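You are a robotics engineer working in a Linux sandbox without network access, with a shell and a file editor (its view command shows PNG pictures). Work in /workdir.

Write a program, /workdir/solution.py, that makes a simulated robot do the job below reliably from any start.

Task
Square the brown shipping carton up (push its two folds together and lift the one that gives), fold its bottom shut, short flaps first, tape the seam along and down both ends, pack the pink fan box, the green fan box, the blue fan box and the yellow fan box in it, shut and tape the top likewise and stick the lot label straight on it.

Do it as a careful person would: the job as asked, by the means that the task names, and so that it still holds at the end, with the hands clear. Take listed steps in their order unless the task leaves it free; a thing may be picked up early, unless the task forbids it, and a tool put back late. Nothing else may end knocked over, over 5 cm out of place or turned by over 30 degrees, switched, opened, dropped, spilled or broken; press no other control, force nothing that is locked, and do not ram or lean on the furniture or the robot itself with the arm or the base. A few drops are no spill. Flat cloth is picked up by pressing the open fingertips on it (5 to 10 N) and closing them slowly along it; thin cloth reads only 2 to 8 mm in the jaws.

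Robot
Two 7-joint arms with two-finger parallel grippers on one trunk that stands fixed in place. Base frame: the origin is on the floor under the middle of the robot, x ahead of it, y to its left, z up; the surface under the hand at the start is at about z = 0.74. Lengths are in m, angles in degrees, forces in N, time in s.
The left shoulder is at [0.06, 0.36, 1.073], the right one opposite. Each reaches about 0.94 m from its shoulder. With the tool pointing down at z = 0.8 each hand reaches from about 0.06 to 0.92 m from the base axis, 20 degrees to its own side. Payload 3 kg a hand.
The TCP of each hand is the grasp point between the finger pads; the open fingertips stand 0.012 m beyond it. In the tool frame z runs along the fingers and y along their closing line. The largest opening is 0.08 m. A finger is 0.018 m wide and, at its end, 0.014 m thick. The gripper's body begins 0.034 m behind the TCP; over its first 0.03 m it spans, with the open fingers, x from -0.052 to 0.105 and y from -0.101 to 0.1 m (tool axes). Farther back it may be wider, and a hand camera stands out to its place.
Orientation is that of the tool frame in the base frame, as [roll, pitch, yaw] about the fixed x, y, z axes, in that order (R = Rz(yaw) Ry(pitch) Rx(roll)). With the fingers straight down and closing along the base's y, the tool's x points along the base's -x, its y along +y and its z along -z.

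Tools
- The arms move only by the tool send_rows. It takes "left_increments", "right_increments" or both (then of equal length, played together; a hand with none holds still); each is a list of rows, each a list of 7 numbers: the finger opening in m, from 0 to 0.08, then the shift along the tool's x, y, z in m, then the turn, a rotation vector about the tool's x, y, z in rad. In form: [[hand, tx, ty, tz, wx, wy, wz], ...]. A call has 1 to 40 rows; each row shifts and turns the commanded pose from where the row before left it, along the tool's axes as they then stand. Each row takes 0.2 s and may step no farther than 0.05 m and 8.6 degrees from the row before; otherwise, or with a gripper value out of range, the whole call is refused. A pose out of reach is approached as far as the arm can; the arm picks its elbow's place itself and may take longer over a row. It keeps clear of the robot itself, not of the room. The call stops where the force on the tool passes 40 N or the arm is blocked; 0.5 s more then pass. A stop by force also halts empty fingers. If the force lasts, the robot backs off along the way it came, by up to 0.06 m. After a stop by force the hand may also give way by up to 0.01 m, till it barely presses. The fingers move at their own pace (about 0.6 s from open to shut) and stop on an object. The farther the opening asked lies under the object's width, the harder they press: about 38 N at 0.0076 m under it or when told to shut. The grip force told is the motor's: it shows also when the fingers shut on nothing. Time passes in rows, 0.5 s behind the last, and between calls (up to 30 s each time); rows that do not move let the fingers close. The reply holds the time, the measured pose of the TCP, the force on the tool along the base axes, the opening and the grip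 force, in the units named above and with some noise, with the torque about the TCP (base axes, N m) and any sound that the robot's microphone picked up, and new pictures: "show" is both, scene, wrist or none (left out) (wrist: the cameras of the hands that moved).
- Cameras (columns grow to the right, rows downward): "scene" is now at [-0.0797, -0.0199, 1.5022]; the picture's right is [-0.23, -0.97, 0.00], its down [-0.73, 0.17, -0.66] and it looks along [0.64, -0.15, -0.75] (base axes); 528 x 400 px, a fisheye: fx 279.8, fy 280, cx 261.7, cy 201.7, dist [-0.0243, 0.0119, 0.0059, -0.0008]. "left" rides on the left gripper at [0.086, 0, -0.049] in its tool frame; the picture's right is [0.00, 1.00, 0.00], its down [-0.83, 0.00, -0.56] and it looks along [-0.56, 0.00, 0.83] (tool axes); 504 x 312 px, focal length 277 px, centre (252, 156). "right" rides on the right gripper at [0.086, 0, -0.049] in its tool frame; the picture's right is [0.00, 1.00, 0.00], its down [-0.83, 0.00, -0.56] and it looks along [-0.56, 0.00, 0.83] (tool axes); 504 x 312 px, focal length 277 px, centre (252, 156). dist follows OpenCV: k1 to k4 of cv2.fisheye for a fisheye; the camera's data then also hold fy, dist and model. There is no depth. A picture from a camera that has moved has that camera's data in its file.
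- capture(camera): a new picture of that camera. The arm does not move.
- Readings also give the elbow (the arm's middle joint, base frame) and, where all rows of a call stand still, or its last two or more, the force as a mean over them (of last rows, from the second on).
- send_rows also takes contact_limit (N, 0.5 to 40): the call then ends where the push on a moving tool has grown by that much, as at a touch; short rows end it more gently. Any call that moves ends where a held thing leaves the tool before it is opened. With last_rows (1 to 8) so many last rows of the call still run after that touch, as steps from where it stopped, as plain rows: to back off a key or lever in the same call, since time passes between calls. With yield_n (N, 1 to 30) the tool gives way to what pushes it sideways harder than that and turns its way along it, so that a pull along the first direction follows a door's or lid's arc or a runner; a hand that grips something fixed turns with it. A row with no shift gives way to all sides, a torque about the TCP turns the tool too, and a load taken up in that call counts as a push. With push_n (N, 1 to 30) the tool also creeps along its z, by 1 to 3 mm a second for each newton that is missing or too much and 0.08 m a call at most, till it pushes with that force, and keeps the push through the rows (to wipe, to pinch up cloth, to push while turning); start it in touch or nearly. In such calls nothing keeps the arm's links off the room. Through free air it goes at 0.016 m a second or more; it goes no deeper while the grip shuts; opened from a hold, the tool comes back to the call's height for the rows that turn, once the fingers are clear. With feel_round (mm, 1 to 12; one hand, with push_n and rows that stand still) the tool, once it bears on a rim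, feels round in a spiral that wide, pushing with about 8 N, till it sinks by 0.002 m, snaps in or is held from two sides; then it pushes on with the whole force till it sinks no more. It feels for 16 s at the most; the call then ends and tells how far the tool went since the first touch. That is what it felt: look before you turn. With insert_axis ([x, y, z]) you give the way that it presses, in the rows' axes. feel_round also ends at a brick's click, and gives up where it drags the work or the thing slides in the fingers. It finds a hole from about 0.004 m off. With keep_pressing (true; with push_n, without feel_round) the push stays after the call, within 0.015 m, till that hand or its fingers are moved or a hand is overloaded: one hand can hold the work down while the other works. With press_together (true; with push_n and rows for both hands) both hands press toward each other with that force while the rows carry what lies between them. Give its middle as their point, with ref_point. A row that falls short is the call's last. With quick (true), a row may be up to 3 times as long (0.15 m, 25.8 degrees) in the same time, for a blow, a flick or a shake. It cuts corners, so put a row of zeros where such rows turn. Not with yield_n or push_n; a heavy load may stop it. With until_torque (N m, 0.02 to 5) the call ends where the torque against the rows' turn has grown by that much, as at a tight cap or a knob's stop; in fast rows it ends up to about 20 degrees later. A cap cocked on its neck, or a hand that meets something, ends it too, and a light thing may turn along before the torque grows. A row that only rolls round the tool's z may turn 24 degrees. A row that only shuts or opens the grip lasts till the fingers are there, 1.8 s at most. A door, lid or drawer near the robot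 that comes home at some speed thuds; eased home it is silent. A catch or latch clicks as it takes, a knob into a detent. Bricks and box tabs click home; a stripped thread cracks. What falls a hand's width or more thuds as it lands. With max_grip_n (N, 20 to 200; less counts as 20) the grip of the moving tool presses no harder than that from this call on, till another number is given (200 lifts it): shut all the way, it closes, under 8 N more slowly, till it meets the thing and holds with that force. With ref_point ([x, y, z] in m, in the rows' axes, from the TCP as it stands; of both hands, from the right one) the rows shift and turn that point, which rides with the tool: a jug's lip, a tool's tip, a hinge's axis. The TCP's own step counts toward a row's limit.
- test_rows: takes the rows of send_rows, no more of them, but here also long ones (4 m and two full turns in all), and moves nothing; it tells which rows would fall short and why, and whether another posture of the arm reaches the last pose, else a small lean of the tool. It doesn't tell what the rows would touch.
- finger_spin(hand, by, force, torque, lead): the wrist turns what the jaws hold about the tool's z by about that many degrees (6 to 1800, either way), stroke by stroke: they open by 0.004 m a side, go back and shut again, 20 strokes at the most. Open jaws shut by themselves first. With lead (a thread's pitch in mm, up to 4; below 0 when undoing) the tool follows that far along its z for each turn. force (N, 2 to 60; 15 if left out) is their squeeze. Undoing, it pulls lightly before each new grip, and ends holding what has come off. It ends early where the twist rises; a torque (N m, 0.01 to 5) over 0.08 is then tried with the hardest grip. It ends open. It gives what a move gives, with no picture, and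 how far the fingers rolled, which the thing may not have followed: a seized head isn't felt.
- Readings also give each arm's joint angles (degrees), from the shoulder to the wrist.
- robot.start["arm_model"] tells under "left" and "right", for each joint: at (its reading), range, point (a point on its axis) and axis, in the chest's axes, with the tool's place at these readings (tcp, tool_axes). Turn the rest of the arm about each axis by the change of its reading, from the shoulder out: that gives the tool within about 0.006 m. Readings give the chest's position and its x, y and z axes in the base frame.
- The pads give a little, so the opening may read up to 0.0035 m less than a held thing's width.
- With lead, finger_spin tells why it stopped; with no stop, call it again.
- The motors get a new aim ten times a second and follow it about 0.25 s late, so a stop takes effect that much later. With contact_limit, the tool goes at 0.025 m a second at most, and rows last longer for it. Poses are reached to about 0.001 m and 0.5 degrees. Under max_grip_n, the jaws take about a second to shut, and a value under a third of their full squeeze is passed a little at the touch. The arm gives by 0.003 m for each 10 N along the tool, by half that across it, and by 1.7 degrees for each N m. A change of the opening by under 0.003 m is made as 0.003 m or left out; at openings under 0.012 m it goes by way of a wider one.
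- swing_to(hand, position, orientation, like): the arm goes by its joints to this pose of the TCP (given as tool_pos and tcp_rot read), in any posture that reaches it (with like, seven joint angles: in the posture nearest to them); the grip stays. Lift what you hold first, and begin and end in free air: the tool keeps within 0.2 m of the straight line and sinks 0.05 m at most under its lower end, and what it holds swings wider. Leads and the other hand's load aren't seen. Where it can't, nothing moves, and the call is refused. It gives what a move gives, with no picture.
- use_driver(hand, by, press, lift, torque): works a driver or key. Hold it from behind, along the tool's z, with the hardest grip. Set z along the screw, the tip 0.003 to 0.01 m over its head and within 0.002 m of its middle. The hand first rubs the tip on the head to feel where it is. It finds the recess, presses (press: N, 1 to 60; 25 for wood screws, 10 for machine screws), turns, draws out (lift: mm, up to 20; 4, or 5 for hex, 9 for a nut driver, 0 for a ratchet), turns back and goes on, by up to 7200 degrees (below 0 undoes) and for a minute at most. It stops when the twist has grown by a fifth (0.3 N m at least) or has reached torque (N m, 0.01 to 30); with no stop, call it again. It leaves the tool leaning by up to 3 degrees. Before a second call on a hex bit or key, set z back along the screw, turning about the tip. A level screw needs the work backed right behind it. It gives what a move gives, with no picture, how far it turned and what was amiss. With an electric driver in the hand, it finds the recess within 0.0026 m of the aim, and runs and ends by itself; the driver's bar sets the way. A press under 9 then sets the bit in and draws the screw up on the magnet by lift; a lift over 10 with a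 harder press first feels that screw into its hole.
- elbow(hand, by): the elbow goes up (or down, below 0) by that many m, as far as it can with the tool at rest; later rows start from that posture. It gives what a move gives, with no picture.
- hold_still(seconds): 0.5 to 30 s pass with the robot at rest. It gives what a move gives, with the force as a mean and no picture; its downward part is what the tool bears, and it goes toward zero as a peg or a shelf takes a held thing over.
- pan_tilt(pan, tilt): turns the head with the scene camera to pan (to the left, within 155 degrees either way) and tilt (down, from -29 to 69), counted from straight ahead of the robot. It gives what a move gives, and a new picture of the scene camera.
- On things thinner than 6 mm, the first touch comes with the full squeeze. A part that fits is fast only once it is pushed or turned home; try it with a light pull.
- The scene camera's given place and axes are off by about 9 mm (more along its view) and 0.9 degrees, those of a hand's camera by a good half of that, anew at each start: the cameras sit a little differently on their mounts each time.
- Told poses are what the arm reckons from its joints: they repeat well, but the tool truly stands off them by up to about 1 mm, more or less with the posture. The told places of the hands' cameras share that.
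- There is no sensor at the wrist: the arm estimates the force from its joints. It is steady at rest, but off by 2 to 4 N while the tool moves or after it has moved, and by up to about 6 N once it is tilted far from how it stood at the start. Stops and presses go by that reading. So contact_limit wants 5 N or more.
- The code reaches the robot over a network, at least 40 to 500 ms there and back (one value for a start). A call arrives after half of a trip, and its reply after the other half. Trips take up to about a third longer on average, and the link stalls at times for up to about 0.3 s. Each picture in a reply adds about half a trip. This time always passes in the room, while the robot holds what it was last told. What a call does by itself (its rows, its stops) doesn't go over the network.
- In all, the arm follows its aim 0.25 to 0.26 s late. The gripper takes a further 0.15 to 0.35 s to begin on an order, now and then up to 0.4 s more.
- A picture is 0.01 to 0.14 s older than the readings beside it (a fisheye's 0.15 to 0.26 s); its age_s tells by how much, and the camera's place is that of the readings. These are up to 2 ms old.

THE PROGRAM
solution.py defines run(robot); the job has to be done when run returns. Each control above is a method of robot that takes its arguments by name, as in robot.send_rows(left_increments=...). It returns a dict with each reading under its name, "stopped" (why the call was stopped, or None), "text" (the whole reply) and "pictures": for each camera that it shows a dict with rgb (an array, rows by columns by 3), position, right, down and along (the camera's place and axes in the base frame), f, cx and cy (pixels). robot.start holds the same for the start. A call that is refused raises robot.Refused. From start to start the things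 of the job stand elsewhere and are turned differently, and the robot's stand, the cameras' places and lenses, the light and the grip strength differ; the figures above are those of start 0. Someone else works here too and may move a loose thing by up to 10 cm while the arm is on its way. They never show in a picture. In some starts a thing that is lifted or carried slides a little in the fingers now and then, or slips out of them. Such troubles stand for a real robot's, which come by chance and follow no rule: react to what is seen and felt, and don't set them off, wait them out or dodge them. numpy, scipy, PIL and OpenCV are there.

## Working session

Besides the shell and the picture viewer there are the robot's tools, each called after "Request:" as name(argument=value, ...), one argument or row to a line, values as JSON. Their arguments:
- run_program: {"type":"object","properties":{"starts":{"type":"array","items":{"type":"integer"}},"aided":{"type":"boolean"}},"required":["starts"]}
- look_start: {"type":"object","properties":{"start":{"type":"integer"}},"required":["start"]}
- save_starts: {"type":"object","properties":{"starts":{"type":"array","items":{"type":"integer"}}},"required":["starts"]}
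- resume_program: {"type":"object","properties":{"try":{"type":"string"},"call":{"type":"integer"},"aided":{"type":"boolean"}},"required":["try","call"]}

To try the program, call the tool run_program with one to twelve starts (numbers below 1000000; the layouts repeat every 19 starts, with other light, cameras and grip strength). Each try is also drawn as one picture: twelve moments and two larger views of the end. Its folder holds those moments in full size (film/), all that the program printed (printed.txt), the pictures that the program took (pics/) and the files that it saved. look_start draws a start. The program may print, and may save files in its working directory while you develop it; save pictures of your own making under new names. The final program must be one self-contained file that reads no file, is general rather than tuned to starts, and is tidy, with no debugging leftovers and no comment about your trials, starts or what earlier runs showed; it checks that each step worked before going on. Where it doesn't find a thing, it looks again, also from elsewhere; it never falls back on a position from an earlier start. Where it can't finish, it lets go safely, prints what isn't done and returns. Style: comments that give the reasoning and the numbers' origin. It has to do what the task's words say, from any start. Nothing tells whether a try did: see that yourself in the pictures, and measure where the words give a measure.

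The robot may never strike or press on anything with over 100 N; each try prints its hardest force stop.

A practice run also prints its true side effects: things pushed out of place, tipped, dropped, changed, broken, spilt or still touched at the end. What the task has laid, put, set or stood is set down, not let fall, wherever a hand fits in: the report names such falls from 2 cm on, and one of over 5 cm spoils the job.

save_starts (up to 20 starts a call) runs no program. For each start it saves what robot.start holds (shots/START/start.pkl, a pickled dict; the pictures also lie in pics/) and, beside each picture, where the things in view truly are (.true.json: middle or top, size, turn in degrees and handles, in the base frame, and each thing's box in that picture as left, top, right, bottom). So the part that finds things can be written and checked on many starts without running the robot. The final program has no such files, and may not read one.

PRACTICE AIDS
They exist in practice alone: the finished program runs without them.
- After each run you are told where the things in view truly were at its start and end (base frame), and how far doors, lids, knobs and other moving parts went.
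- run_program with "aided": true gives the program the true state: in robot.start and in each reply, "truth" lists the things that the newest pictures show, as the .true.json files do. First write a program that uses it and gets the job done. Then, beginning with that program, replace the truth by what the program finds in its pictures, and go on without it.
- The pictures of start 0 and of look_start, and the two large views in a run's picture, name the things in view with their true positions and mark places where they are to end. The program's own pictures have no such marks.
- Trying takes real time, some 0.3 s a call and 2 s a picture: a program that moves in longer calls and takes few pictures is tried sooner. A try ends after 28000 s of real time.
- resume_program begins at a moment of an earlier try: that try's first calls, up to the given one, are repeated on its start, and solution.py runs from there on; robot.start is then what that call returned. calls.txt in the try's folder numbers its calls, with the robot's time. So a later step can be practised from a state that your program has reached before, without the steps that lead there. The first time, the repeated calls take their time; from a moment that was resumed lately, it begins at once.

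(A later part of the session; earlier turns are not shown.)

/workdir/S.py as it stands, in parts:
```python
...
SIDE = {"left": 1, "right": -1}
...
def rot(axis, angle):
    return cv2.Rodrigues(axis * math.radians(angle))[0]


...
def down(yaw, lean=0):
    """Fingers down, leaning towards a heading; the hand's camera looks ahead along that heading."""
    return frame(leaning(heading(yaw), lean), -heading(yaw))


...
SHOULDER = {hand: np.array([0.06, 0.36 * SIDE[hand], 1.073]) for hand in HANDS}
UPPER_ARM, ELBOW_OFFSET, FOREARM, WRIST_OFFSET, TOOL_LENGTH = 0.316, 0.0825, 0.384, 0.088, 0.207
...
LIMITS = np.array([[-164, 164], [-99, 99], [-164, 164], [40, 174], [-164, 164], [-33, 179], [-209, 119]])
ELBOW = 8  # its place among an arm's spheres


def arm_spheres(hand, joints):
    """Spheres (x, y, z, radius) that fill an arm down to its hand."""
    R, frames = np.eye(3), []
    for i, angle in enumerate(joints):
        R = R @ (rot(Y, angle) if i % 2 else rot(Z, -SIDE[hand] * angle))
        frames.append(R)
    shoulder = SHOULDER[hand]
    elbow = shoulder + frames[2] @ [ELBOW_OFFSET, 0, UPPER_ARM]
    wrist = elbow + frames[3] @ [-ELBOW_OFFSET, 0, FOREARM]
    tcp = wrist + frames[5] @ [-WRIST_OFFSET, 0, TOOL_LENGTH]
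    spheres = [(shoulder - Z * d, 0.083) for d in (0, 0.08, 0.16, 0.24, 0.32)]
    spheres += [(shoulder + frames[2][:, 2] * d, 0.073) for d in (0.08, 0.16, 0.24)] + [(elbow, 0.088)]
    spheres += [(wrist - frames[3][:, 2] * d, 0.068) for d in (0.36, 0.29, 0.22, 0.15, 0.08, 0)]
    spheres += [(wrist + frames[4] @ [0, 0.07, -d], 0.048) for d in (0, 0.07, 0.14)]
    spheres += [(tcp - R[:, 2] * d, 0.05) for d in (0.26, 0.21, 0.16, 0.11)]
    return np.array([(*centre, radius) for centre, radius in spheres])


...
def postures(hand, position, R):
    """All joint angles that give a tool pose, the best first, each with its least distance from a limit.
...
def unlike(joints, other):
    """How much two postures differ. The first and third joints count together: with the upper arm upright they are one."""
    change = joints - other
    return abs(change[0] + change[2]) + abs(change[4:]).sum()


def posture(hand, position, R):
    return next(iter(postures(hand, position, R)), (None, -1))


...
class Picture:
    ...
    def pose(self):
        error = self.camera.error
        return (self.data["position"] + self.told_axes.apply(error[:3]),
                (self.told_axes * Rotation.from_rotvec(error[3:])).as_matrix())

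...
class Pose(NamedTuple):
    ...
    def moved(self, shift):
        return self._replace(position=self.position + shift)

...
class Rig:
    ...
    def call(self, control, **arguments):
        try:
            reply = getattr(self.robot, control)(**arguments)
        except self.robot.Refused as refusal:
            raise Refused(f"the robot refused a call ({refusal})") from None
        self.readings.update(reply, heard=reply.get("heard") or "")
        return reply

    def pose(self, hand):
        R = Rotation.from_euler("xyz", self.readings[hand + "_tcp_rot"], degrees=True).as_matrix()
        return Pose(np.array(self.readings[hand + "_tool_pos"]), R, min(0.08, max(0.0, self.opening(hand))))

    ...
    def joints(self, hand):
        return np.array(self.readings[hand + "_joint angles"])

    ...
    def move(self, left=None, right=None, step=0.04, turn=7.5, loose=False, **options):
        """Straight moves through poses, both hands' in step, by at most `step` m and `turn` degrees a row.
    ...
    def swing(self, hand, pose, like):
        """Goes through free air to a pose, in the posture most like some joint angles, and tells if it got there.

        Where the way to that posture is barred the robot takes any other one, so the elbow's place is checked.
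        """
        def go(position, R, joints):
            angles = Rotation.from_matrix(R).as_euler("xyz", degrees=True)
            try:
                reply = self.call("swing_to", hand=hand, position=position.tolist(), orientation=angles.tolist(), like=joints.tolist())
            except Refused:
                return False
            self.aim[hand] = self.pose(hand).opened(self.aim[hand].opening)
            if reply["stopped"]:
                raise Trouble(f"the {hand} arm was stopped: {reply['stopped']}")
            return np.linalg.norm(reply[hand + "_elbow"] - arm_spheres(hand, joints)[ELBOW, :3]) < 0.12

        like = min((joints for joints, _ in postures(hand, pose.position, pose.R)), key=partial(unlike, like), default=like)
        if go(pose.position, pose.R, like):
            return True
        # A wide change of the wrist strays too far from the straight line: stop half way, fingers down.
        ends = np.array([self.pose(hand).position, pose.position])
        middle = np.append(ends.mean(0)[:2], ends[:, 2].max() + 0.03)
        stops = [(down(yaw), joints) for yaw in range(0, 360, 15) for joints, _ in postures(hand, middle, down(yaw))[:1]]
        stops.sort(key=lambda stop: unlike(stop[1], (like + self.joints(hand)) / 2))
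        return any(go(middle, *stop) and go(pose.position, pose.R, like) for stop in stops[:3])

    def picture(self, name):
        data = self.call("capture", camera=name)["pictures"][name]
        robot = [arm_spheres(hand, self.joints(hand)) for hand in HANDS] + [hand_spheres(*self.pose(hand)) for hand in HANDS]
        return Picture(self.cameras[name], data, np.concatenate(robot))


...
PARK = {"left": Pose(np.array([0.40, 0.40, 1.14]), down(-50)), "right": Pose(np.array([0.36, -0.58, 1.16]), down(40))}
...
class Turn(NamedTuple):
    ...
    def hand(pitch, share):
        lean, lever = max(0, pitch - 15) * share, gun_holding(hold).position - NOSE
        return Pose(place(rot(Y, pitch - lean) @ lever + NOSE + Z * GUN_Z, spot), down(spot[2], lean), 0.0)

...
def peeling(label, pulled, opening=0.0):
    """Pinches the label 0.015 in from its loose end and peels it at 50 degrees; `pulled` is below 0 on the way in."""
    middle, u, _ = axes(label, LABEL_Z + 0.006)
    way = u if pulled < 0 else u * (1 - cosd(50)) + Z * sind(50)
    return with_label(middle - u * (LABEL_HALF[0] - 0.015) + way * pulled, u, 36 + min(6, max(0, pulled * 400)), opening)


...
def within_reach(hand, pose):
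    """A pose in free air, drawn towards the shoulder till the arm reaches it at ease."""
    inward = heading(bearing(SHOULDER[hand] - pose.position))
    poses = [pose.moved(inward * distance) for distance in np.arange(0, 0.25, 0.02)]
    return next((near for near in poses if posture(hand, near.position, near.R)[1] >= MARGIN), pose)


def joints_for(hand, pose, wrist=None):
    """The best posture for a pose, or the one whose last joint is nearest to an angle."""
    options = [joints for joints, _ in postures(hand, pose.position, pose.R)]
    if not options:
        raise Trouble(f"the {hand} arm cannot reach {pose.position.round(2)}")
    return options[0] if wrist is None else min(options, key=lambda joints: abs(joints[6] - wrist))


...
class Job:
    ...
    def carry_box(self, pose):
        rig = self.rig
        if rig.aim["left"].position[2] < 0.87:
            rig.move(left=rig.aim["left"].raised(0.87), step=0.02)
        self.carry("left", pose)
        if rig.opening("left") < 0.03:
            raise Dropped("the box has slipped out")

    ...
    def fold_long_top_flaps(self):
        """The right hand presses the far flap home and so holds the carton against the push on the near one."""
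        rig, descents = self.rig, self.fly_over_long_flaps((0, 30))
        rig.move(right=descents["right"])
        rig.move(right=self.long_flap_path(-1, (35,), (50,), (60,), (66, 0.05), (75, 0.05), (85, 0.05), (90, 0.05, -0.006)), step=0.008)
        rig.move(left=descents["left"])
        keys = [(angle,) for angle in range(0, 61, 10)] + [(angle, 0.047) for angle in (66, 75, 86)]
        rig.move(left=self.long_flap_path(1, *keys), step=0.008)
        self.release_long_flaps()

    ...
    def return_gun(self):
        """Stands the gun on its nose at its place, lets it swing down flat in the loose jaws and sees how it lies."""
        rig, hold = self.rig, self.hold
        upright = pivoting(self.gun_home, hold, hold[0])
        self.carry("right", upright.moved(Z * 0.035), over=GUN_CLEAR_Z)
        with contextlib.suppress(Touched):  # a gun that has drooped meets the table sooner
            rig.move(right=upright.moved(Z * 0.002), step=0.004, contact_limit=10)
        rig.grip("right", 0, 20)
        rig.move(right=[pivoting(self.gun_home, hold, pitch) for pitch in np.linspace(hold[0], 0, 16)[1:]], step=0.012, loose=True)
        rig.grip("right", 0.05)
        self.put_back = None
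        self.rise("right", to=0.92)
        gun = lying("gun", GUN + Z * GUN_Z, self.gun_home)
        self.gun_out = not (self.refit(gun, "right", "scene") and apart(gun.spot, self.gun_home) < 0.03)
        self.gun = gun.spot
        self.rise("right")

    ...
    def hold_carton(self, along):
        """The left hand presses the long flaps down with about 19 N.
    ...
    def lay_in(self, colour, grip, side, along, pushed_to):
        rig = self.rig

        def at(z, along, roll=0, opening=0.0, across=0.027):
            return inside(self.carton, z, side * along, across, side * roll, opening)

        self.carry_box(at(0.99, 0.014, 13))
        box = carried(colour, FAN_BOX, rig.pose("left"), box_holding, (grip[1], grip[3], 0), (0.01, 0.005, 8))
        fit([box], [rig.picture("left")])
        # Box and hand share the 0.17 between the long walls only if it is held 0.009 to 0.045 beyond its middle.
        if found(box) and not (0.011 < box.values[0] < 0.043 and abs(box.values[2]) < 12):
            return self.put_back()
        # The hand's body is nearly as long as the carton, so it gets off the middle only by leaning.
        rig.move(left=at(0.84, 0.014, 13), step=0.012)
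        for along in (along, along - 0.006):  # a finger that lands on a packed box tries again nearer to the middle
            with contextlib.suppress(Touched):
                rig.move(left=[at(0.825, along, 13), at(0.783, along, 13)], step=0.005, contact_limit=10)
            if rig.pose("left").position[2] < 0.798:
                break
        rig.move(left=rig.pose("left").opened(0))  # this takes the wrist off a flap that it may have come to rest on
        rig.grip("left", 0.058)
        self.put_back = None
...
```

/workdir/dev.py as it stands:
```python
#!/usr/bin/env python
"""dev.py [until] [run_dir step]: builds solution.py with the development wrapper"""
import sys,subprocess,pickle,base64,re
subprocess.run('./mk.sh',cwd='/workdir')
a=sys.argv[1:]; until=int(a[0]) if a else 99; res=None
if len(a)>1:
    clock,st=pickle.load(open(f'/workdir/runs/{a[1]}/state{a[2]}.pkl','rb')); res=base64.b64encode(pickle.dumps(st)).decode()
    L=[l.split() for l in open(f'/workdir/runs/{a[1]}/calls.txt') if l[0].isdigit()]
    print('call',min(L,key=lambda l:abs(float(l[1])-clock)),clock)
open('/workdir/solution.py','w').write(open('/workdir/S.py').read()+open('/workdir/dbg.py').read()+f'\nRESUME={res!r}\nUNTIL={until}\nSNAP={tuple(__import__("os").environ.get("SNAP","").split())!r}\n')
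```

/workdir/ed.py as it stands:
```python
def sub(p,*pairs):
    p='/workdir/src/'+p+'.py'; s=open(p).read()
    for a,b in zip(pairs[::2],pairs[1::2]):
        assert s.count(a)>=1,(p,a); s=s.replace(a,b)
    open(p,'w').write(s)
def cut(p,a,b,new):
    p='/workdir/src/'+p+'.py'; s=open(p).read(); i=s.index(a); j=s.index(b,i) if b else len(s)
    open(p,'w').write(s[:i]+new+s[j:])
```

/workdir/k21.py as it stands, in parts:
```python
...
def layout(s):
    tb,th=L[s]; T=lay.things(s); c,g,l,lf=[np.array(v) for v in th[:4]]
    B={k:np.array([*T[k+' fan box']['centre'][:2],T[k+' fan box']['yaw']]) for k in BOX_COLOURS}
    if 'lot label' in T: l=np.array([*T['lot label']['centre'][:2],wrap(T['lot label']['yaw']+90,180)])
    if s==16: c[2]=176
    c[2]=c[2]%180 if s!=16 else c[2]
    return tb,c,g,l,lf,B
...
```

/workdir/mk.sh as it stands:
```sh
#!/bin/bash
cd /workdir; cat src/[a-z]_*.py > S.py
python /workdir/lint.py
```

```bash
cd /workdir && cat > k77.py <<'E'
from k35 import *
np.set_printoptions(precision=3, suppress=True, linewidth=200)
def fk(hand,joints):
    R=np.eye(3); F=[]
    for i,a in enumerate(joints):
        R=R@(rot(Y,a) if i%2 else rot(Z,-SIDE[hand]*a)); F.append(R)
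    el=SHOULDER[hand]+F[2]@[ELBOW_OFFSET,0,UPPER_ARM]; w=el+F[3]@[-ELBOW_OFFSET,0,FOREARM]
    return w+F[5]@[-WRIST_OFFSET,0,TOOL_LENGTH],R
if __name__=='__main__':
  a=np.array([-98,-36,102,96,-141,-30,-93.]); b=posture('left',*PARK['left'][:2])[0]; print(b)
  for s in np.linspace(0,1,7):
    p,R=fk('left',a+(b-a)*s); print(p,R[:,2])
  for s in range(19):
    tb,c,g,l,lf,B=layout(s)
    out=[]
    for P in (peeling(l,-0.035,0.04).moved(Z*0.12),peeling(l,0),peeling(l,0.115).moved(Z*0.06)):
        ps=postures('left',P.position,P.R)
        un=[(q,m) for q,m in ps if abs(q[4])<110]
        out.append((ps[0][0][4:].round().astype(int).tolist() if ps else None, max([round(m) for q,m in un],default=None)))
    print(s,l.round(2),out)
E
python3 k77.py; grep -n "peel_label\|lay_label" runs/109_start42/log.txt | head -12 | cut -c1-170
```

```text
[ -7.27  -39.589   0.453 144.938   0.3    74.65  -57.   ]
[0.654 0.131 1.101] [ 0.745 -0.003 -0.667]
[0.679 0.114 1.196] [ 0.941 -0.007 -0.337]
[0.674 0.161 1.312] [ 0.977  0.208 -0.042]
[0.629 0.267 1.384] [ 0.845  0.535 -0.006]
[0.559 0.384 1.362] [ 0.614  0.725 -0.313]
[0.482 0.441 1.256] [ 0.334  0.542 -0.771]
[0.4  0.4  1.14] [-0. -0. -1.]
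0 [ 0.76 -0.16 15.  ] [([-61, 50, -168], 32), ([-63, 47, -165], 19), ([-53, 54, -186], 11)]
1 [ 0.68 -0.05 14.  ] [([-76, 42, -150], 59), ([-75, 30, -141], 53), ([-64, 37, -168], 44)]
2 [ 0.78  0.   25.  ] [([-72, 50, -156], 52), ([-72, 41, -150], 44), ([-56, 44, -174], 40)]
3 [0.68 0.08 6.  ] [([-106, 34, -141], 49), ([-118, 31, -123], 14), ([-79, 16, -165], 44)]
4 [0.7  0.13 0.  ] [([-123, 22, -132], 7), ([-137, 28, -117], None), ([-95, 11, -162], 44)]
5 [ 0.81  0.1  11.  ] [([-94, 28, -153], 56), ([-103, 25, -141], 52), ([-75, 28, -180], 29)]
6 [  0.8    0.08 -25.  ] [([134, 11, -33], 7), ([146, 18, -36], 2), ([59, -1, 33], 50)]
7 [ 0.74 -0.1  26.  ] [([-69, 63, -159], 38), ([-63, 53, -156], 30), ([-54, 57, -174], 27)]
8 [ 0.79 -0.1  16.  ] [([-68, 47, -165], 38), ([-64, 40, -162], 28), ([-48, 46, -186], 20)]
9 [0.74 0.08 0.  ] [([-113, 22, -141], 15), ([-127, 24, -126], 9), ([-85, 18, -174], 43)]
10 [  0.77  -0.07 -17.  ] [([-111, 12, -153], 16), ([-124, 12, -138], 12), ([35, 5, 87], 44)]
11 [ 0.73  0.06 14.  ] [([-95, 42, -147], 58), ([-105, 38, -135], 59), ([-74, 30, -168], 41)]
12 [  0.71  -0.04 -28.  ] [([-135, 17, -153], 4), ([-150, 21, -141], None), ([69, -4, 36], 45)]
13 [ 0.68  0.09 11.  ] [([-99, 35, -141], 47), ([-113, 36, -126], 56), ([-84, 28, -162], 47)]
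14 [0.74 0.08 0.  ] [([-113, 22, -141], 15), ([-127, 24, -126], 9), ([-85, 18, -174], 43)]
15 [ 0.83 -0.04 -4.  ] [([-85, 16, -165], 44), ([-106, 25, -159], 34), ([-59, 24, -201], 20)]
16 [ 0.62  0.03 12.  ] [([-82, 32, -141], 44), ([-104, 43, -126], 54), ([-74, 29, -159], 50)]
17 [  0.76  -0.01 -26.  ] [([-135, 11, -153], 7), ([-147, 17, -150], 1), ([49, -3, 51], 40)]
18 [ 0.81  0.06 18.  ] [([-83, 38, -156], 53), ([-72, 21, -150], 45), ([-69, 37, -177], 32)]
558:  1315.0 swing peel_label>fly:1398 L [0.534 0.129 1.1  ] F[ 1 -1  4] o0.080 J[ 39 -11 -11 131 -12  48  35]   
559:  1317.4 send_ peel_label>fly:1400 L [0.535 0.129 1.013] F[ 1 -2  1] o0.080 J[ 38  -5 -11 137 -13  35  37]   
564:  1327.0 swing peel_label>fly:1398 L [0.608 0.129 1.1  ] F[ 3 -2  1] o0.080 J[ -77  -38   83  115 -123  -22 -111]   
565:  1332.4 send_ peel_label>fly:1400 L [0.608 0.129 0.857] F[ 1 -1  2] o0.040 J[-114  -32  138  122 -144   15  -91]   
567:  1336.8 send_ stick_label>peel_label:2092 L [0.642 0.129 0.828] F[ 1 -2  0] o0.040 J[-121  -39  143  113 -146   15  -88]   
568:  1339.3 send_ stick_label>peel_label:2093 L [0.645 0.129 0.834] F[ 3 -2 15] o0.001 J[-120  -39  143  114 -147   16  -87]  G32 
569:  1345.3 send_ stick_label>peel_label:2094 L [0.684 0.129 0.916] F[ 1 -2  0] o0.000 J[-120  -39  134  100 -144   -7  -92]   
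570:  1347.4 send_ stick_label>peel_label:2095 L [0.654 0.129 0.976] F[ 2 -2  1] o0.000 J[-108  -34  121  105 -145  -12  -91]   
580:LETGO <run_path>.Trouble: the left arm finds no way to [0.4  0.4  1.14] ['stick_label:2122', 'peel_label:2096', 'park:1405']
```

```bash
cd /workdir && python3 - <<'E'
from ed import *
cut('a_base','def arm_spheres(hand, joints):','    spheres = [(shoulder - Z * d','''def arm_points(hand, joints):
    """An arm's elbow, wrist and TCP, and the orientation after each joint."""
    R, frames = np.eye(3), []
    for i, angle in enumerate(joints):
        R = R @ (rot(Y, angle) if i % 2 else rot(Z, -SIDE[hand] * angle))
        frames.append(R)
    elbow = SHOULDER[hand] + frames[2] @ [ELBOW_OFFSET, 0, UPPER_ARM]
    wrist = elbow + frames[3] @ [-ELBOW_OFFSET, 0, FOREARM]
    return elbow, wrist, wrist + frames[5] @ [-WRIST_OFFSET, 0, TOOL_LENGTH], frames


def arm_spheres(hand, joints):
    """Spheres (x, y, z, radius) that fill an arm down to its hand."""
    shoulder, (elbow, wrist, tcp, frames) = SHOULDER[hand], arm_points(hand, joints)
''')
sub('a_base','(tcp - R[:, 2] * d, 0.05)','(tcp - frames[6][:, 2] * d, 0.05)',"ELBOW = 8  # its place among an arm's spheres\n","")
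sub('c_rig','arm_spheres(hand, joints)[ELBOW, :3]','arm_points(hand, joints)[0]')
cut('c_rig','        # A wide change of the wrist','    def picture(self','''        # A wide change of the wrist strays too far from the straight line: stop half way, fingers down or on the joints' own way.
        ends, half_way = np.array([self.pose(hand).position, pose.position]), (like + self.joints(hand)) / 2
        middle = np.append(ends.mean(0)[:2], ends[:, 2].max() + 0.03)
        stops = [(middle, down(yaw), joints) for yaw in range(0, 360, 15) for joints, _ in postures(hand, middle, down(yaw))[:1]]
        stops = sorted(stops, key=lambda stop: unlike(stop[2], half_way))[:3]
        *_, tcp, frames = arm_points(hand, half_way)
        if tcp[2] > ends[:, 2].min():
            stops.append((tcp, frames[6], half_way))
        return any(go(*stop) and go(pose.position, pose.R, like) for stop in stops)

    def lift_elbow(self, hand):
        """Rows let the elbow drift sideways, where the other arm needs the room; this sets it upright again."""
        with contextlib.suppress(Refused):
            self.call("elbow", hand=hand, by=0.3)

''')
sub('g_job','''    options = [joints for joints, _ in postures(hand, pose.position, pose.R)]
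''','''    options = [joints for joints, _ in postures(hand, *pose[:2]) or postures(hand, *within_reach(hand, pose)[:2])]
''',
'''        self.carry_box(at(0.99, 0.014, 13))''','''        self.carry_box(at(0.99, 0))''',
'''rig.move(left=at(0.84, 0.014, 13), step=0.012)''','''rig.move(left=[at(z, 0.014, 13) for z in (0.88, 0.84)], step=0.012)''',
'''        rig.move(right=descents["right"])
''','''        rig.move(right=descents["right"])
        rig.lift_elbow("right")
''',
'''        rig, hold = self.rig, self.hold
        self.hold_carton(held_at)
''','''        rig, hold = self.rig, self.hold
        rig.lift_elbow("right")
        self.hold_carton(held_at)
''')
E
sed -i 's/arm_spheres(h, k\[.like.\])\[ELBOW, :3\]/arm_points(h, k["like"])[0]/' dbg.py; grep -n ELBOW, dbg.py S.py src/* | grep -v OFFSET; ./mk.sh; python3 - <<'E'
import pickle
for r in ('109_start41','109_start55','109_start42'):
    pass
E
./dev.py 99 109_start55 13
```

```text
S.py:562:            return np.linalg.norm(reply[hand + "_elbow"] - arm_spheres(hand, joints)[ELBOW, :3]) < 0.12
call ['497', '1014.7', 's', 'send_rows'] 1014.7
```

```bash
cd /workdir && grep -c "ELBOW, :3" S.py; ./dev.py 15 109_start55 13
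```

```text
0
call ['497', '1014.7', 's', 'send_rows'] 1014.7
```

Request:
resume_program(
  try="109_start55",
  call=497,
  aided=true,
)

```text
start 55: the program ran to its end; ended at 1332 s after 203 calls; force stops 1, the hardest at 44 N; side effects: none; picture: runs/113_start55/film.png
truly, at the start (base frame, m): brown shipping carton middle [0.63, -0.227, 0.742], turned -88.0 degrees; pink fan box middle [0.515, -0.003, 0.759], turned 30.0 degrees; brown shipping carton inside top [0.585, -0.229, 0.828], turned -88.0 degrees; green fan box middle [0.585, 0.134, 0.759], turned -2.0 degrees; blue fan box middle [0.63, 0.252, 0.759], turned 162.0 degrees; yellow fan box middle [0.833, 0.141, 0.759], turned -14.0 degrees; lot label middle [0.761, -0.011, 0.815], turned -116.0 degrees; brown shipping carton front bottom flap middle [0.536, -0.231, 0.742], turned to 0.0 degrees (shut 90.0, open 0.0); brown shipping carton left bottom flap middle [0.538, -0.196, 0.749], turned to 0.0 degrees (shut 90.0, open 0.0); brown shipping carton back bottom flap middle [0.543, -0.401, 0.752], turned to 0.0 degrees (shut 90.0, open 0.0); brown shipping carton left wall middle [0.628, -0.192, 0.749], turned to 2.0 degrees (shut 90.0, open 0.0); brown shipping carton back wall middle [0.636, -0.397, 0.752], turned to 178.0 degrees (shut 90.0, open 0.0); label feeder middle [0.785, -0.022, 0.777], turned -116.0 degrees; brown shipping carton left top flap middle [0.718, -0.189, 0.749], turned to 0.0 degrees (shut 90.0, open 0.0); brown shipping carton front top flap middle [0.723, -0.223, 0.742], turned to 0.0 degrees (shut 90.0, open 0.0); brown shipping carton back top flap middle [0.73, -0.393, 0.752], turned to 0.0 degrees (shut 90.0, open 0.0)
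truly, at the end (base frame, m): brown shipping carton middle [0.601, -0.202, 0.792], turned -107.0 degrees; green fan box middle [0.553, -0.093, 0.766], turned -10.0 degrees; yellow fan box middle [0.533, -0.153, 0.765], turned -16.0 degrees; lot label middle [0.761, -0.011, 0.815], turned -116.0 degrees
truly, parts that move: brown shipping carton front bottom flap turns from 90 (shut) to 0 (open) degrees: 0 at the start, 0 to 90.4 on the way, 90 at the end; brown shipping carton left bottom flap turns from 90 (shut) to 0 (open) degrees: 0 at the start, 0 to 150.8 on the way, 89.8 at the end; brown shipping carton back bottom flap turns from 90 (shut) to 0 (open) degrees: 0 at the start, 0 to 90.3 on the way, 90 at the end; brown shipping carton left wall turns from 90 (shut) to 0 (open) degrees: 2 at the start, 2 to 135 on the way, 88.9 at the end; brown shipping carton back wall turns from 90 (shut) to 0 (open) degrees: 178 at the start, 45 to 178 on the way, 91.1 at the end; brown shipping carton left top flap turns from 90 (shut) to 0 (open) degrees: 0 at the start, 0 to 92.3 on the way, 88.2 at the end; brown shipping carton front top flap turns from 90 (shut) to 0 (open) degrees: 0 at the start, 0 to 90.3 on the way, 52.2 at the end; brown shipping carton back top flap turns from 90 (shut) to 0 (open) degrees: 0 at the start, -0.2 to 81 on the way, 46.1 at the end
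Trying again because a move ended early (stopped in row 7 (right hand): the held thing left the tool; the commanded pose is now the measured one).
Trying again because the tape gun was not found.
Trying again because a move ended early (stopped in row 20 (right hand): the force on the tool passed its limit at 44 N (the readings are from after the stop); the commanded pose is now the measured one).
TROUBLE in 14 tape the top : the tape gun was not found
```

```bash
cd /workdir && grep -v "^FIT [bpgy][lire][une]" runs/113_start55/log.txt | sed 's/ bbf=.*//' | cut -c1-235 | head -75
```

```text
STEP 13 fold the long top flaps 1013.2 cpu 1 carton [ 0.5194 -0.1823 73.9308] work [ 0.526 -0.18  75.   ]
  1016.1 swing fly_over_long_flaps>fly:1515 L [ 0.446 -0.007  1.1  ] F[ 0 -2  0] o0.080 J[ 29 -10  12 128  17  51  15]   
  1019.1 swing fly_over_long_flaps>fly:1515 R [ 0.563 -0.346  1.1  ] F[ 0  0 -2] o0.080 J[  56   -2  -59  114   11   80 -177]   
  1020.4 send_ fly_over_long_flaps>fly:1517 L [ 0.445 -0.008  1.076] F[ 0 -1  1] o0.060 J[ 29  -8  12 130  17  48  15] R [ 0.562 -0.346  1.077] F[ 0 -1 -3] o0.060 J[  56   -1  -59  116   12   78 -179]   
  1024.2 send_ attempt>fold_long_top_flaps:1955 R [ 0.595 -0.231  0.916] F[-1  2 -2] o0.060 J[  54   25  -47  117   37   63 -187]   
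  1025.2 elbow fold_long_top_flaps>lift_elbow:583 R [ 0.595 -0.231  0.917] F[ 0  1 -1] o0.060 J[  50   23  -43  117   35   62 -185]    SHORT right hand out of reach, approached as far as the arm can row 1
  1028.9 send_ attempt>fold_long_top_flaps:1957 R [ 0.545 -0.215  0.859] F[ 0 -2 11] o0.060 J[  51   29  -40  118   32   67 -173]   
  1032.7 send_ attempt>fold_long_top_flaps:1958 L [ 0.412 -0.122  0.916] F[-1 -2  0] o0.060 J[ 35  17  18 126   9  25  28]   
  1037.1 send_ attempt>fold_long_top_flaps:1960 L [ 0.49  -0.149  0.866] F[-1 -1  8] o0.060 J[ 62  31 -13 114 -28  17  64]   
  1047.6 hold_ fold_long_top_flaps>release_long_flaps:1907 L [ 0.49  -0.149  0.866] F[ 0 -1  7] o0.060 J[ 62  31 -13 114 -28  17  64] R [ 0.545 -0.215  0.859] F[ 0 -1 11] o0.060 J[  51   29  -40  118   32   67 -173]   
  1051.2 send_ fold_long_top_flaps>release_long_flaps:1909 L [ 0.495 -0.024  0.963] F[-1 -1  2] o0.060 J[ 56   8 -15 134 -29  18  52] R [ 0.539 -0.339  0.954] F[ 0 -1 -1] o0.060 J[  47   16  -49  120   18   75 -176]   
  1052.6 send_ rise>glide:1502 L [ 0.496 -0.024  1.1  ] F[ 1 -1  0] o0.060 J[ 55  -5 -12 127 -21  38  42] R [ 0.538 -0.339  1.101] F[-1  1  1] o0.060 J[  47    3  -48  109    8   93 -167]   
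  1056.1 swing measure>fly:1515 L [ 0.571 -0.     1.146] F[ 0 -2 -1] o0.060 J[ 33  10   0  95   8  73 -75]   
  1058.9 swing measure>fly:1515 R [ 0.467 -0.364  1.145] F[ 1  2 -3] o0.060 J[ -4 -28   0 137   8  70 -80]   
  1060.2 send_ measure>fly:1517 L [ 0.572 -0.001  1.146] F[-1 -2  0] o0.080 J[ 33  10   0  95   8  73 -76] R [ 0.467 -0.364  1.145] F[ 2  2 -3] o0.080 J[ -4 -28   0 137   8  70 -80]   
FIT card ['p000_s', 'p001_l', 'p002_r'] [ 0.5194 -0.1809 73.5065 -1.6165 85.6218 47.8269 82.5374 54.0806] m0.96 n749 | true [0.605, -0.204, 0.792] -106.0 90 btf=46.3 bw=91.1 fbf=90.1 ftf=52.3 lbf=89.8 ltf=88.2 lw=88.9 rtf=87.9 rw=88.9
STEP 14 tape the top 1060.2 cpu 1 carton [ 0.5194 -0.1809 73.5065] work [ 0.526 -0.18  75.   ]
  1062.3 swing park>fly:1515 R [ 0.359 -0.58   1.16 ] F[2 2 0] o0.080 J[-32 -34  -3 138  -1  76 -75]   
  1063.0 send_ park>fly:1517 R [ 0.361 -0.579  1.16 ] F[ 1  2 -3] o0.080 J[-32 -34  -3 138  -2  76 -74]   
  1064.7 swing sight_gun>fly:1515 R [ 0.531 -0.643  1.1  ] F[0 3 0] o0.080 J[-44  -1  13 115   0  66 -36]   
  1068.7 send_ sight_gun>fly:1517 R [ 0.531 -0.643  0.919] F[-1  0  0] o0.050 J[-46  13  15 127  -5  41 -33]   
  1069.7 send_ pick_gun>sight_gun:1972 R [ 0.531 -0.643  0.919] F[-1  0  0] o0.050 J[-46  13  15 127  -5  41 -33]   
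FIT gun ['p003_r', 'p004_s'] [ 0.6521 -0.6161  5.5134] m0.91 n235 | true [0.654, -0.615, 0.769] 6.0 0 
  1072.7 send_ pick_gun>sight_gun:1972 R [ 0.529 -0.645  0.815] F[1 1 0] o0.050 J[-43  26  11 127 -10  28 -30]   
FIT gun ['p005_r', 'p006_s'] [ 0.652  -0.6162  5.8036] m0.88 n121 | true [0.654, -0.615, 0.769] 6.0 0 
  1075.6 send_ pick_gun>take_gun:1984 R [ 0.529 -0.645  0.769] F[0 0 0] o0.050 J[-42  32   9 125 -12  23 -29]   
  1078.8 send_ pick_gun>take_gun:1985 R [ 0.529 -0.645  0.769] F[-1 -1  0] o0.022 J[-41  32   9 125 -12  23 -29]  G18 
  1085.9 send_ pick_gun>take_gun:1987 R [ 0.743 -0.624  1.013] F[-2  2 -5] o0.022 J[-38  30  19  90  -4  49 -26]   
  1087.7 send_ pick_gun>take_gun:1988 R [ 0.743 -0.624  1.014] F[-2  1 -5] o0.022 J[-38  30  19  90  -3  49 -26]  G37 
  1089.1 send_ pick_gun>take_gun:1989 R [ 0.743 -0.624  1.063] F[-1  0 -6] o0.022 J[-38  28  19  86  -2  55 -26]   
  1089.8 send_ measure_hold>carry:1524 R [ 0.743 -0.624  1.064] F[-1  1 -6] o0.022 J[-38  28  19  86  -2  55 -26]   
  1091.6 send_ measure_hold>carry:1528 R [ 0.634 -0.507  1.063] F[ 0  0 -1] o0.000 J[-44   4  28 118  12  50 -58]   STOP stopped in row 7 (right hand): the held thing left the tool; the commanded pose is now the measured one
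LETGO <run_path>.Dropped: a move ended early (stopped in row 7 (right hand): the held thing left the tool; the commanded pose is now the measured one) ['tape:2165', 'measure_hold:2049', 'carry:1528']
  1093.0 send_ attempt>let_go:1544 R [ 0.627 -0.511  1.103] F[ 0  1 -2] o0.000 J[-44   1  27 115  13  56 -59]   
  1095.3 swing park>fly:1515 L [0.4  0.4  1.14] F[ 0 -1  1] o0.080 J[ -6 -40   0 145   0  74 -56]   
  1096.2 send_ park>fly:1517 L [0.4  0.4  1.14] F[ 0 -1  1] o0.080 J[ -6 -39   0 145   0  75 -56]   
  1098.7 swing park>fly:1515 R [ 0.361 -0.58   1.16 ] F[-2  0  0] o0.000 J[-32 -34  -3 138  -2  76 -74]   
  1099.6 send_ park>fly:1517 R [ 0.36 -0.58  1.16] F[-1  2 -1] o0.000 J[-32 -34  -3 138  -2  76 -74]   
  1101.9 swing measure>fly:1515 L [0.573 0.    1.145] F[ 0 -1  0] o0.080 J[ 21  10  13  95   6  72 -74]   
  1104.2 swing measure>fly:1515 R [ 0.466 -0.363  1.146] F[ 2  1 -1] o0.000 J[ -7 -29   3 137  10  71 -81]   
  1106.2 send_ measure>fly:1517 L [0.573 0.    1.146] F[ 0 -2  2] o0.080 J[ 21  10  13  95   6  72 -74] R [ 0.466 -0.362  1.145] F[ 0  1 -1] o0.080 J[ -7 -29   3 137  10  70 -81]   
FIT card ['p007_s', 'p008_l', 'p009_r'] [ 0.5197 -0.1804 73.578  -1.6528 86.5285 47.806  81.461  54.1172] m0.93 n701 | true [0.605, -0.203, 0.792] -106.0 90 btf=46.2 bw=91.1 fbf=90.1 ftf=52.3 lbf=89.8 ltf=88.2 lw=88.9 rtf=87.9 rw=88.9
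  1108.8 swing park>fly:1515 L [0.4  0.4  1.14] F[0 0 0] o0.080 J[ -6 -40  -1 145   0  74 -56]   
  1110.3 swing park>fly:1515 R [ 0.36  -0.581  1.16 ] F[0 2 0] o0.080 J[-32 -34  -3 138  -2  76 -75]   
  1111.1 send_ park>fly:1517 L [0.4  0.4  1.14] F[ 0 -1  2] o0.080 J[ -6 -40   0 145  -1  75 -56] R [ 0.361 -0.579  1.161] F[ 1  0 -1] o0.080 J[-32 -34  -3 138  -2  76 -74]   
  1114.2 swing outlooks>fly:1515 L [0.72  0.111 1.1  ] F[ 0 -1  2] o0.080 J[  23   29   -3   74    1   77 -150]   
  1115.0 send_ outlooks>fly:1517 L [0.719 0.112 1.089] F[1 0 1] o0.080 J[  23   29   -3   76    1   76 -150]   
  1115.8 send_ rise>glide:1502 L [0.72  0.112 1.1  ] F[ 1 -1  1] o0.080 J[  22   29   -2   74    1   77 -150]   
  1118.6 swing outlooks>fly:1515 L [0.509 0.26  1.1  ] F[ 0 -1  0] o0.080 J[ 21 -17  -8 132  -2  64 -65]   
  1119.3 send_ outlooks>fly:1517 L [0.508 0.26  1.089] F[ 0 -3  1] o0.080 J[ 21 -16  -8 133  -2  63 -66]   
  1120.2 send_ rise>glide:1502 L [0.508 0.26  1.1  ] F[ 0 -2  1] o0.080 J[ 21 -17  -8 132  -2  65 -66]   
  1124.4 swing outlooks>fly:1515 L [ 0.382 -0.011  1.1  ] F[ 0 -1  0] o0.080 J[ 41 -11   8 127   2  64  78]   
  1125.1 send_ outlooks>fly:1517 L [ 0.382 -0.011  1.088] F[-2 -1  1] o0.080 J[ 41 -10   8 127   2  63  78]   
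  1126.0 send_ rise>glide:1502 L [ 0.382 -0.011  1.099] F[ 0 -1  0] o0.080 J[ 41 -11   8 126   2  65  78]   
  1129.9 swing park>fly:1515 L [0.4  0.4  1.14] F[-1 -2  0] o0.080 J[ -6 -40  -1 145   0  75 -56]   
  1130.7 send_ park>fly:1517 L [0.4  0.4  1.14] F[-1 -2  0] o0.080 J[ -6 -40  -1 145   0  75 -56]   
  1133.7 swing outlooks>fly:1515 R [ 0.72  -0.382  1.1  ] F[ 0  0 -2] o0.080 J[  -6   19    5   89   -2   72 -171]   
  1134.5 send_ outlooks>fly:1517 R [ 0.719 -0.382  1.089] F[-1  1  0] o0.080 J[  -6   19    5   90   -2   71 -171]   
  1135.4 send_ rise>glide:1502 R [ 0.719 -0.382  1.1  ] F[-1  1 -1] o0.080 J[  -6   19    5   89   -2   72 -171]   
  1137.8 swing outlooks>fly:1515 R [ 0.508 -0.53   1.1  ] F[ 0  1 -3] o0.080 J[ -26  -13    5  129    1   64 -102]   
  1138.5 send_ outlooks>fly:1517 R [ 0.509 -0.53   1.09 ] F[ 2  1 -1] o0.080 J[ -26  -13    5  130    1   62 -102]   
  1139.4 send_ rise>glide:1502 R [ 0.508 -0.53   1.1  ] F[-2  1 -1] o0.080 J[ -26  -13    5  129    1   64 -102]   
  1143.7 swing outlooks>fly:1515 R [ 0.382 -0.258  1.1  ] F[ 0  0 -2] o0.080 J[ 17 -40   0 151   0  69  48]   
  1144.5 send_ outlooks>fly:1517 R [ 0.382 -0.26   1.089] F[-1  0  0] o0.080 J[ 17 -39   0 152   0  67  47]   
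  1145.3 send_ rise>glide:1502 R [ 0.382 -0.26   1.1  ] F[ 1  1 -1] o0.080 J[ 17 -40   0 151   0  69  47]   
  1149.0 swing park>fly:1515 R [ 0.36 -0.58  1.16] F[ 1  1 -1] o0.080 J[-32 -34  -3 138  -2  76 -74]   
  1149.7 send_ park>fly:1517 R [ 0.36 -0.58  1.16] F[ 1  1 -1] o0.080 J[-32 -34  -3 138  -2  76 -74]   
  1154.5 swing outlooks>fly:1515 R [ 0.654 -0.065  1.118] F[ 0  2 -1] o0.080 J[ 50  22 -29  85  11  76  90]   
  1155.3 send_ outlooks>fly:1517 R [ 0.654 -0.065  1.118] F[ 0  2 -1] o0.080 J[ 50  22 -29  85  11  76  90]   
  1158.3 swing outlooks>fly:1515 R [ 0.536 -0.268  1.118] F[-2  1 -2] o0.080 J[  6 -13   5 126   1  67   0]   
  1159.0 send_ outlooks>fly:1517 R [ 0.536 -0.267  1.118] F[-2  1 -2] o0.080 J[  6 -12   5 126   1  67   0]   
  1162.2 swing outlooks>fly:1515 R [ 0.716 -0.419  1.119] F[-1  1  0] o0.080 J[ -3  19  -2  86   1  75 -96]   
  1162.9 send_ outlooks>fly:1517 R [ 0.715 -0.418  1.118] F[0 1 1] o0.080 J[ -3  18  -2  87   1  75 -95]   
  1166.1 swing park>fly:1515 R [ 0.361 -0.579  1.16 ] F[ 0  3 -1] o0.080 J[-32 -34  -3 138  -2  76 -75]   
  1167.6 send_ park>fly:1517 R [ 0.36  -0.581  1.159] F[ 0  1 -1] o0.080 J[-32 -34  -3 138  -2  76 -74]   
```

View /workdir/runs/113_start55/film.png

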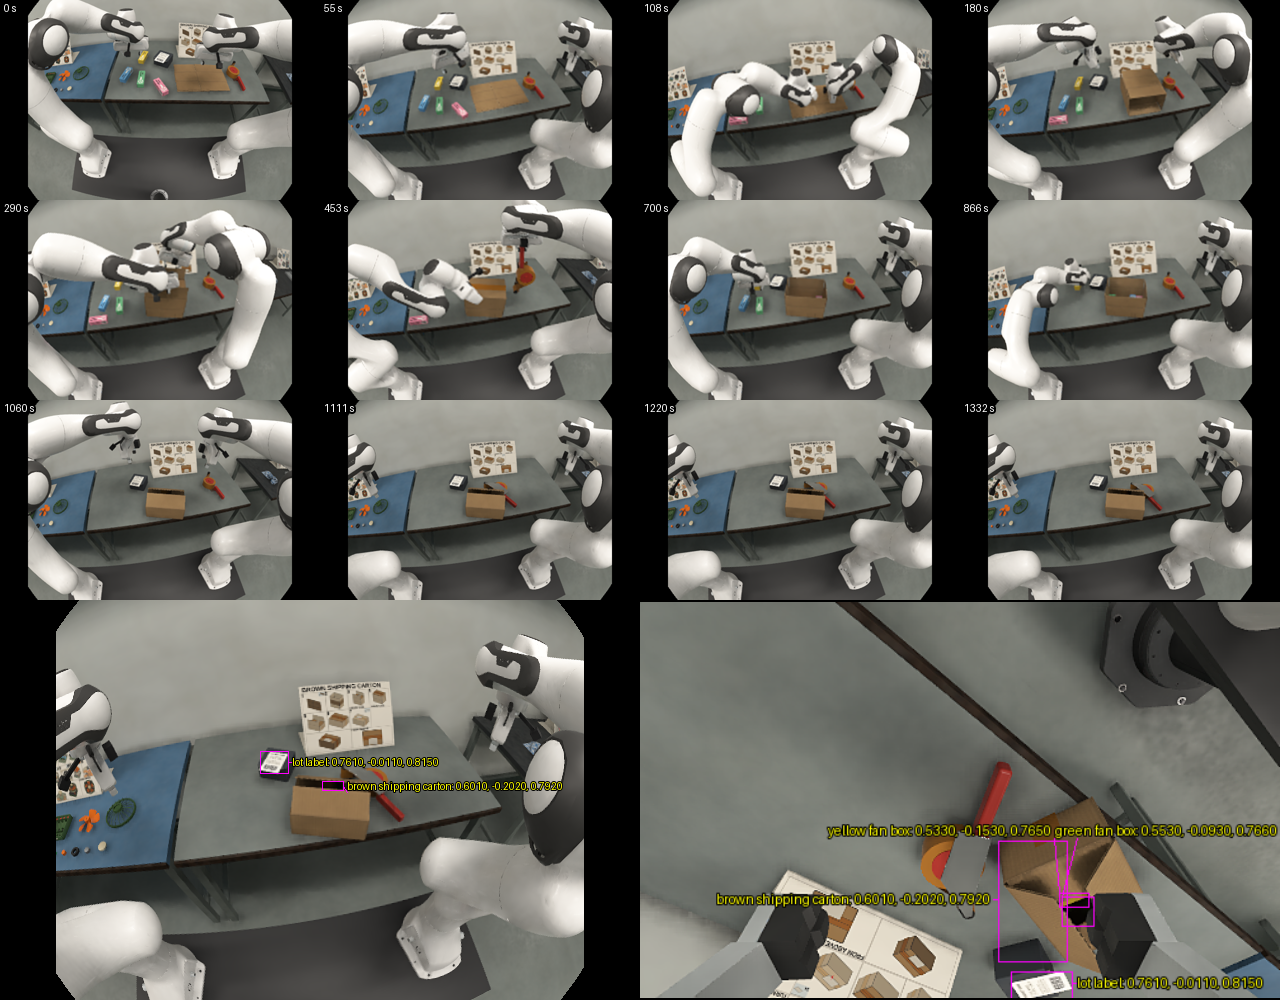

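```bash
cd /workdir && grep -n "FALLEN\|LETGO\|STOP\|DRAW\|RIGHT" runs/113_start55/log.txt | cut -c1-300; grep -n "def find_roll" -A75 src/d_things.py; cat k64.py | head -30
```

```text
32:  1091.6 send_ measure_hold>carry:1528 R [ 0.634 -0.507  1.063] F[ 0  0 -1] o0.000 J[-44   4  28 118  12  50 -58]   STOP stopped in row 7 (right hand): the held thing left the tool; the commanded pose is now the measured one
33:LETGO <run_path>.Dropped: a move ended early (stopped in row 7 (right hand): the held thing left the tool; the commanded pose is now the measured one) ['tape:2165', 'measure_hold:2049', 'carry:1528']
76:FALLEN not found [ 0.668 -0.368  0.784] [0.619, -0.334, 0.767]
77:LETGO <run_path>.Trouble: the tape gun was not found ['tape:2158', 'recover_gun:2028', 'find_fallen_gun:2449']
115:FALLEN ['p031_scene'] [ 0.617 -0.332  0.766] handle [ 0.527 -0.356  0.762] z [ 0.04  0.02 -1.  ] | true [0.618, -0.335, 0.767] [[0.526, -0.358, 0.761]] 25.0 176
116:DRAW [ 0.654 -0.326  0.805] [-0.  0. -1.] [-0.04 -0.07  0.  ]
119:  1250.2 send_ recover_gun>draw_gun:2015 R [ 0.655 -0.325  0.811] F[2 1 1] o0.000 J[   5   31   -2  117    2   32 -118]   STOP stopped in row 9 (right hand): the force on the tool changed by as much as was asked; the commanded pose now lies on the row's line, as far along as the tool got
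126:  1259.3 send_ recover_gun>draw_gun:2020 R [ 0.633 -0.366  0.81 ] F[2 0 2] o0.000 J[   0   28    0  123    3   28 -124]   STOP stopped in row 20 (right hand): the force on the tool passed its limit at 44 N (the readings are from after the stop); the commanded pose is now the measured one
127:LETGO un_path>.Trouble: a move ended early (stopped in row 20 (right hand): the force on the tool passed its limit at 44 N (the readings are from after the stop); the commanded pose is now the measured one) ['tape:2158', 'recover_gun:2035', 'draw_gun:2020']
169:FALLEN not found [ 0.512 -0.392  0.769] [0.59, -0.377, 0.767]
170:LETGO <run_path>.Trouble: the tape gun was not found ['tape:2158', 'recover_gun:2028', 'find_fallen_gun:2449']
142:def find_roll(pictures, table):
143-    """The point over the table that most pictures show amid the gun's colour."""
144-    points = np.array([grid(table, np.arange(0, 0.6, 0.012), np.arange(-TABLE_WIDTH, 0, 0.012), z) for z in np.arange(GUN_Z, 1, 0.015)])
145-    votes = sum(picture.sample(cv2.blur(np.float32(picture.mask("gun") * picture.clear), (21, 21)), points) for picture in pictures)
146-    return points.reshape(-1, 3)[votes.argmax()]
147-
148-
149-def find_fallen_gun(pictures, roll):
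150-    """The gun's frame, whichever way up it has landed. Its parts are painted over each other as they are seen."""
151-    def gun_frame(values):
152-        R = rot(Z, values[3]) @ rot(Y, values[4]) @ rot(X, values[5])
153-        return Pose(values[:3] - R @ ROLL, R)
154-
155-    def gains(picture):
156-        coloured, red = picture.mask("gun"), picture.mask("red")
157-        miss = np.where(picture.mask("card"), -0.1, -0.6)  # the carton may hide a part
158-        layers = np.where(coloured, 1 - 0.8 * red, miss), np.where(coloured, 0.2 + 0.8 * red, miss), -0.6 * coloured
159-        return [np.float32(layer * picture.clear) for layer in layers]
160-
161-    def score(values):
162-        gun, total = gun_frame(values), 0
163-        for picture, (orange, red, steel) in views:
164-            from_below = (picture.data["position"] - gun.position) @ gun.R[:, 2] < 0
165-            red_parts = np.concatenate([GUN[:6], HUB * [1, 1, -1 if from_below else 1]])
166-            seen = np.zeros_like(red)
167-            for gain, quads in [(orange, GUN[6:]), (red, red_parts), (steel, PLATE)][:2 + from_below]:
168-                cv2.copyTo(gain, picture.silhouette(gun.carrying(quads)), seen)
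169-            total += seen.sum()
170-        return total
171-
172-    views = [(picture, gains(picture)) for picture in pictures]
173-    steps = (0.015, 0.015, 0.015, 12, 15, 20)
174-    best = climb(score, [climb(score, [np.append(roll, (turn, *attitude)) for turn in range(0, 360, 15)], steps)
175-                         for attitude in itertools.product((-10, 45), (0, 90, 180, 270))], np.divide(steps, 2))
176-    # Rightly placed, it scores 0.5 to 0.7 for each pixel of its colour, of which a hand's camera sees about 5000.
177-    if score(best) < 0.3 * max(5000, sum(np.sum(picture.mask("gun") * picture.clear) for picture in pictures)):
178-        raise Trouble("the tape gun was not found")
179-    return gun_frame(best)
180-
181-
182-def find_label(picture, table):
183-    """The white label is told from other white things by the dark feeder that it lies on."""
184-    inner = np.array([*place([0.05, -0.03, 0], table)[:2], table[2]])
185-    feeder = find(lying("dark", FEEDER), picture, inner, 0.012, 0.79, range(0, 360, 30), depth=0.5)
186-    label = lying("white", LABEL)
187-    middle = place([0.03, 0, 0], feeder.spot)
188-    near = np.zeros_like(picture.clear)
189-    cv2.fillConvexPoly(near, np.int32(picture.project(middle + Z * LABEL_Z + [heading(a) * 0.11 for a in range(0, 360, 20)])), 1)
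190-    guesses = [(middle[0] + dx, middle[1], angle) for dx in (-0.03, 0) for angle in range(-90, 90, 12)]
191-    search(label, [picture], guesses, steps=(0.01, 0.01, 8), within=near)
192-    label.values[2] = wrap(label.values[2], 180)  # a feeder offers the loose end to the worker
193-    return label
194-
195-
196-def find_leaflet(picture, table):
197-    leaflet = lying("white", LEAFLET)
198-    board = cv2.morphologyEx(np.uint8(picture.mask("white")), cv2.MORPH_CLOSE, np.ones((11, 11), np.uint8))
199-    guesses = grid(table, np.arange(0.3, 0.6, 0.05), np.arange(-1.1, -0.1, 0.06), 0).reshape(-1, 3) + [0, 0, table[2]]
200-    search(leaflet, [picture], guesses, steps=(0.02, 0.02, 4), mask=board)
201-    return leaflet
202-
203-
204-def find_flat_carton(picture, table):
205-    return find(lying("card", FLAT_CARTON), picture, table, 0.11, 0.75, range(0, 180, 15), depth=0.45)
206-
207-
208-def crease_side(spot, pictures):
209-    """+1 if the dark crease on top of the flat carton lies on the side of its heading, else -1."""
210-    contrast = {1: 0.0, -1: 0.0}
211-    for picture, side in itertools.product(pictures, contrast):
212-        points = grid(spot, side * CREASE + np.arange(-0.014, 0.0141, 0.001), np.arange(-0.12, 0.12, 0.005), 0.753)
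213-        seen = picture.sample(picture.clear * picture.mask("card"), points[[0, -1]]).min(0) > 0.9
214-        if seen.sum() > 10:
215-            profile = picture.sample(picture.bright, points)[:, seen].mean(1)
216-            contrast[side] += 1 - profile.min() / np.median(profile)
217-    return max(contrast, key=contrast.get)
from k35 import *
hold=np.array((85,-0.13,0.002))
WS=[np.array(w) for w in ((0.5,-0.2,70),(0.565,-0.2,70),(0.535,-0.16,75),(0.468,-0.2,80),(0.594,-0.16,80),(0.498,-0.18,85),(0.6,-0.16,90),(0.434,-0.2,90))]
def gp(A,B): return (np.linalg.norm(A[:,None,:3]-B[None,:,:3],axis=2)-A[:,3:4]-B[None,:,3]).min()
def gunpts(pr):
    P=[(x,-0.017,0,0.016) for x in np.arange(-0.14,-0.02,0.015)]+[(x,y,0.029,0.004) for x in np.arange(-0.02,0.155,0.012) for y in np.arange(-0.06,0.03,0.012)]
    P+=[(0.036+0.032*cosd(a),0.0105+0.032*sind(a),0,0.026) for a in range(0,360,30)]+[(0.1415,-0.0505,z,0.012) for z in (-0.015,0,0.015)]
    P=np.array(P); h=gun_holding(hold)
    return np.column_stack([(P[:,:3]-h.position)@h.R@pr.R.T+pr.position,P[:,3]])
def left(p,wrist=-175):
    q=joints_for('left',p,wrist); return np.concatenate([hand_spheres(*p),arm_spheres('left',q)]),q
if __name__=='__main__':
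  for key,nearer in (((0.19,0,-72),-0.035),((0.19,0,-72),-0.07),((0.2,0,-78),-0.08),((0.19,0.0,-72),-0.1)):
    for yaw,h in ((50,0.075),(38,0.075),(38,0.05),(30,0.075)):
        r=[]
        for w in WS:
            for st in LEVELS:
                pr=rolling(w,st,hold,*key).moved(-nearer*axes(w)[2]); S,q=left(holding(w,st,h,-0.075,yaw)); R,e=filled(('right',pr))
                r.append((gp(S,gunpts(pr)),gp(S,R),e*8,np.minimum(q-LIMITS[:,0],LIMITS[:,1]-q).min(),gap(gunpts(pr),leaflet_blocks(np.array([0.8,-0.3,0])))))
        r=np.array(r); print(key,nearer,yaw,h,'min',r.min(0).round(3),'med',np.median(r,0).round(3))
```

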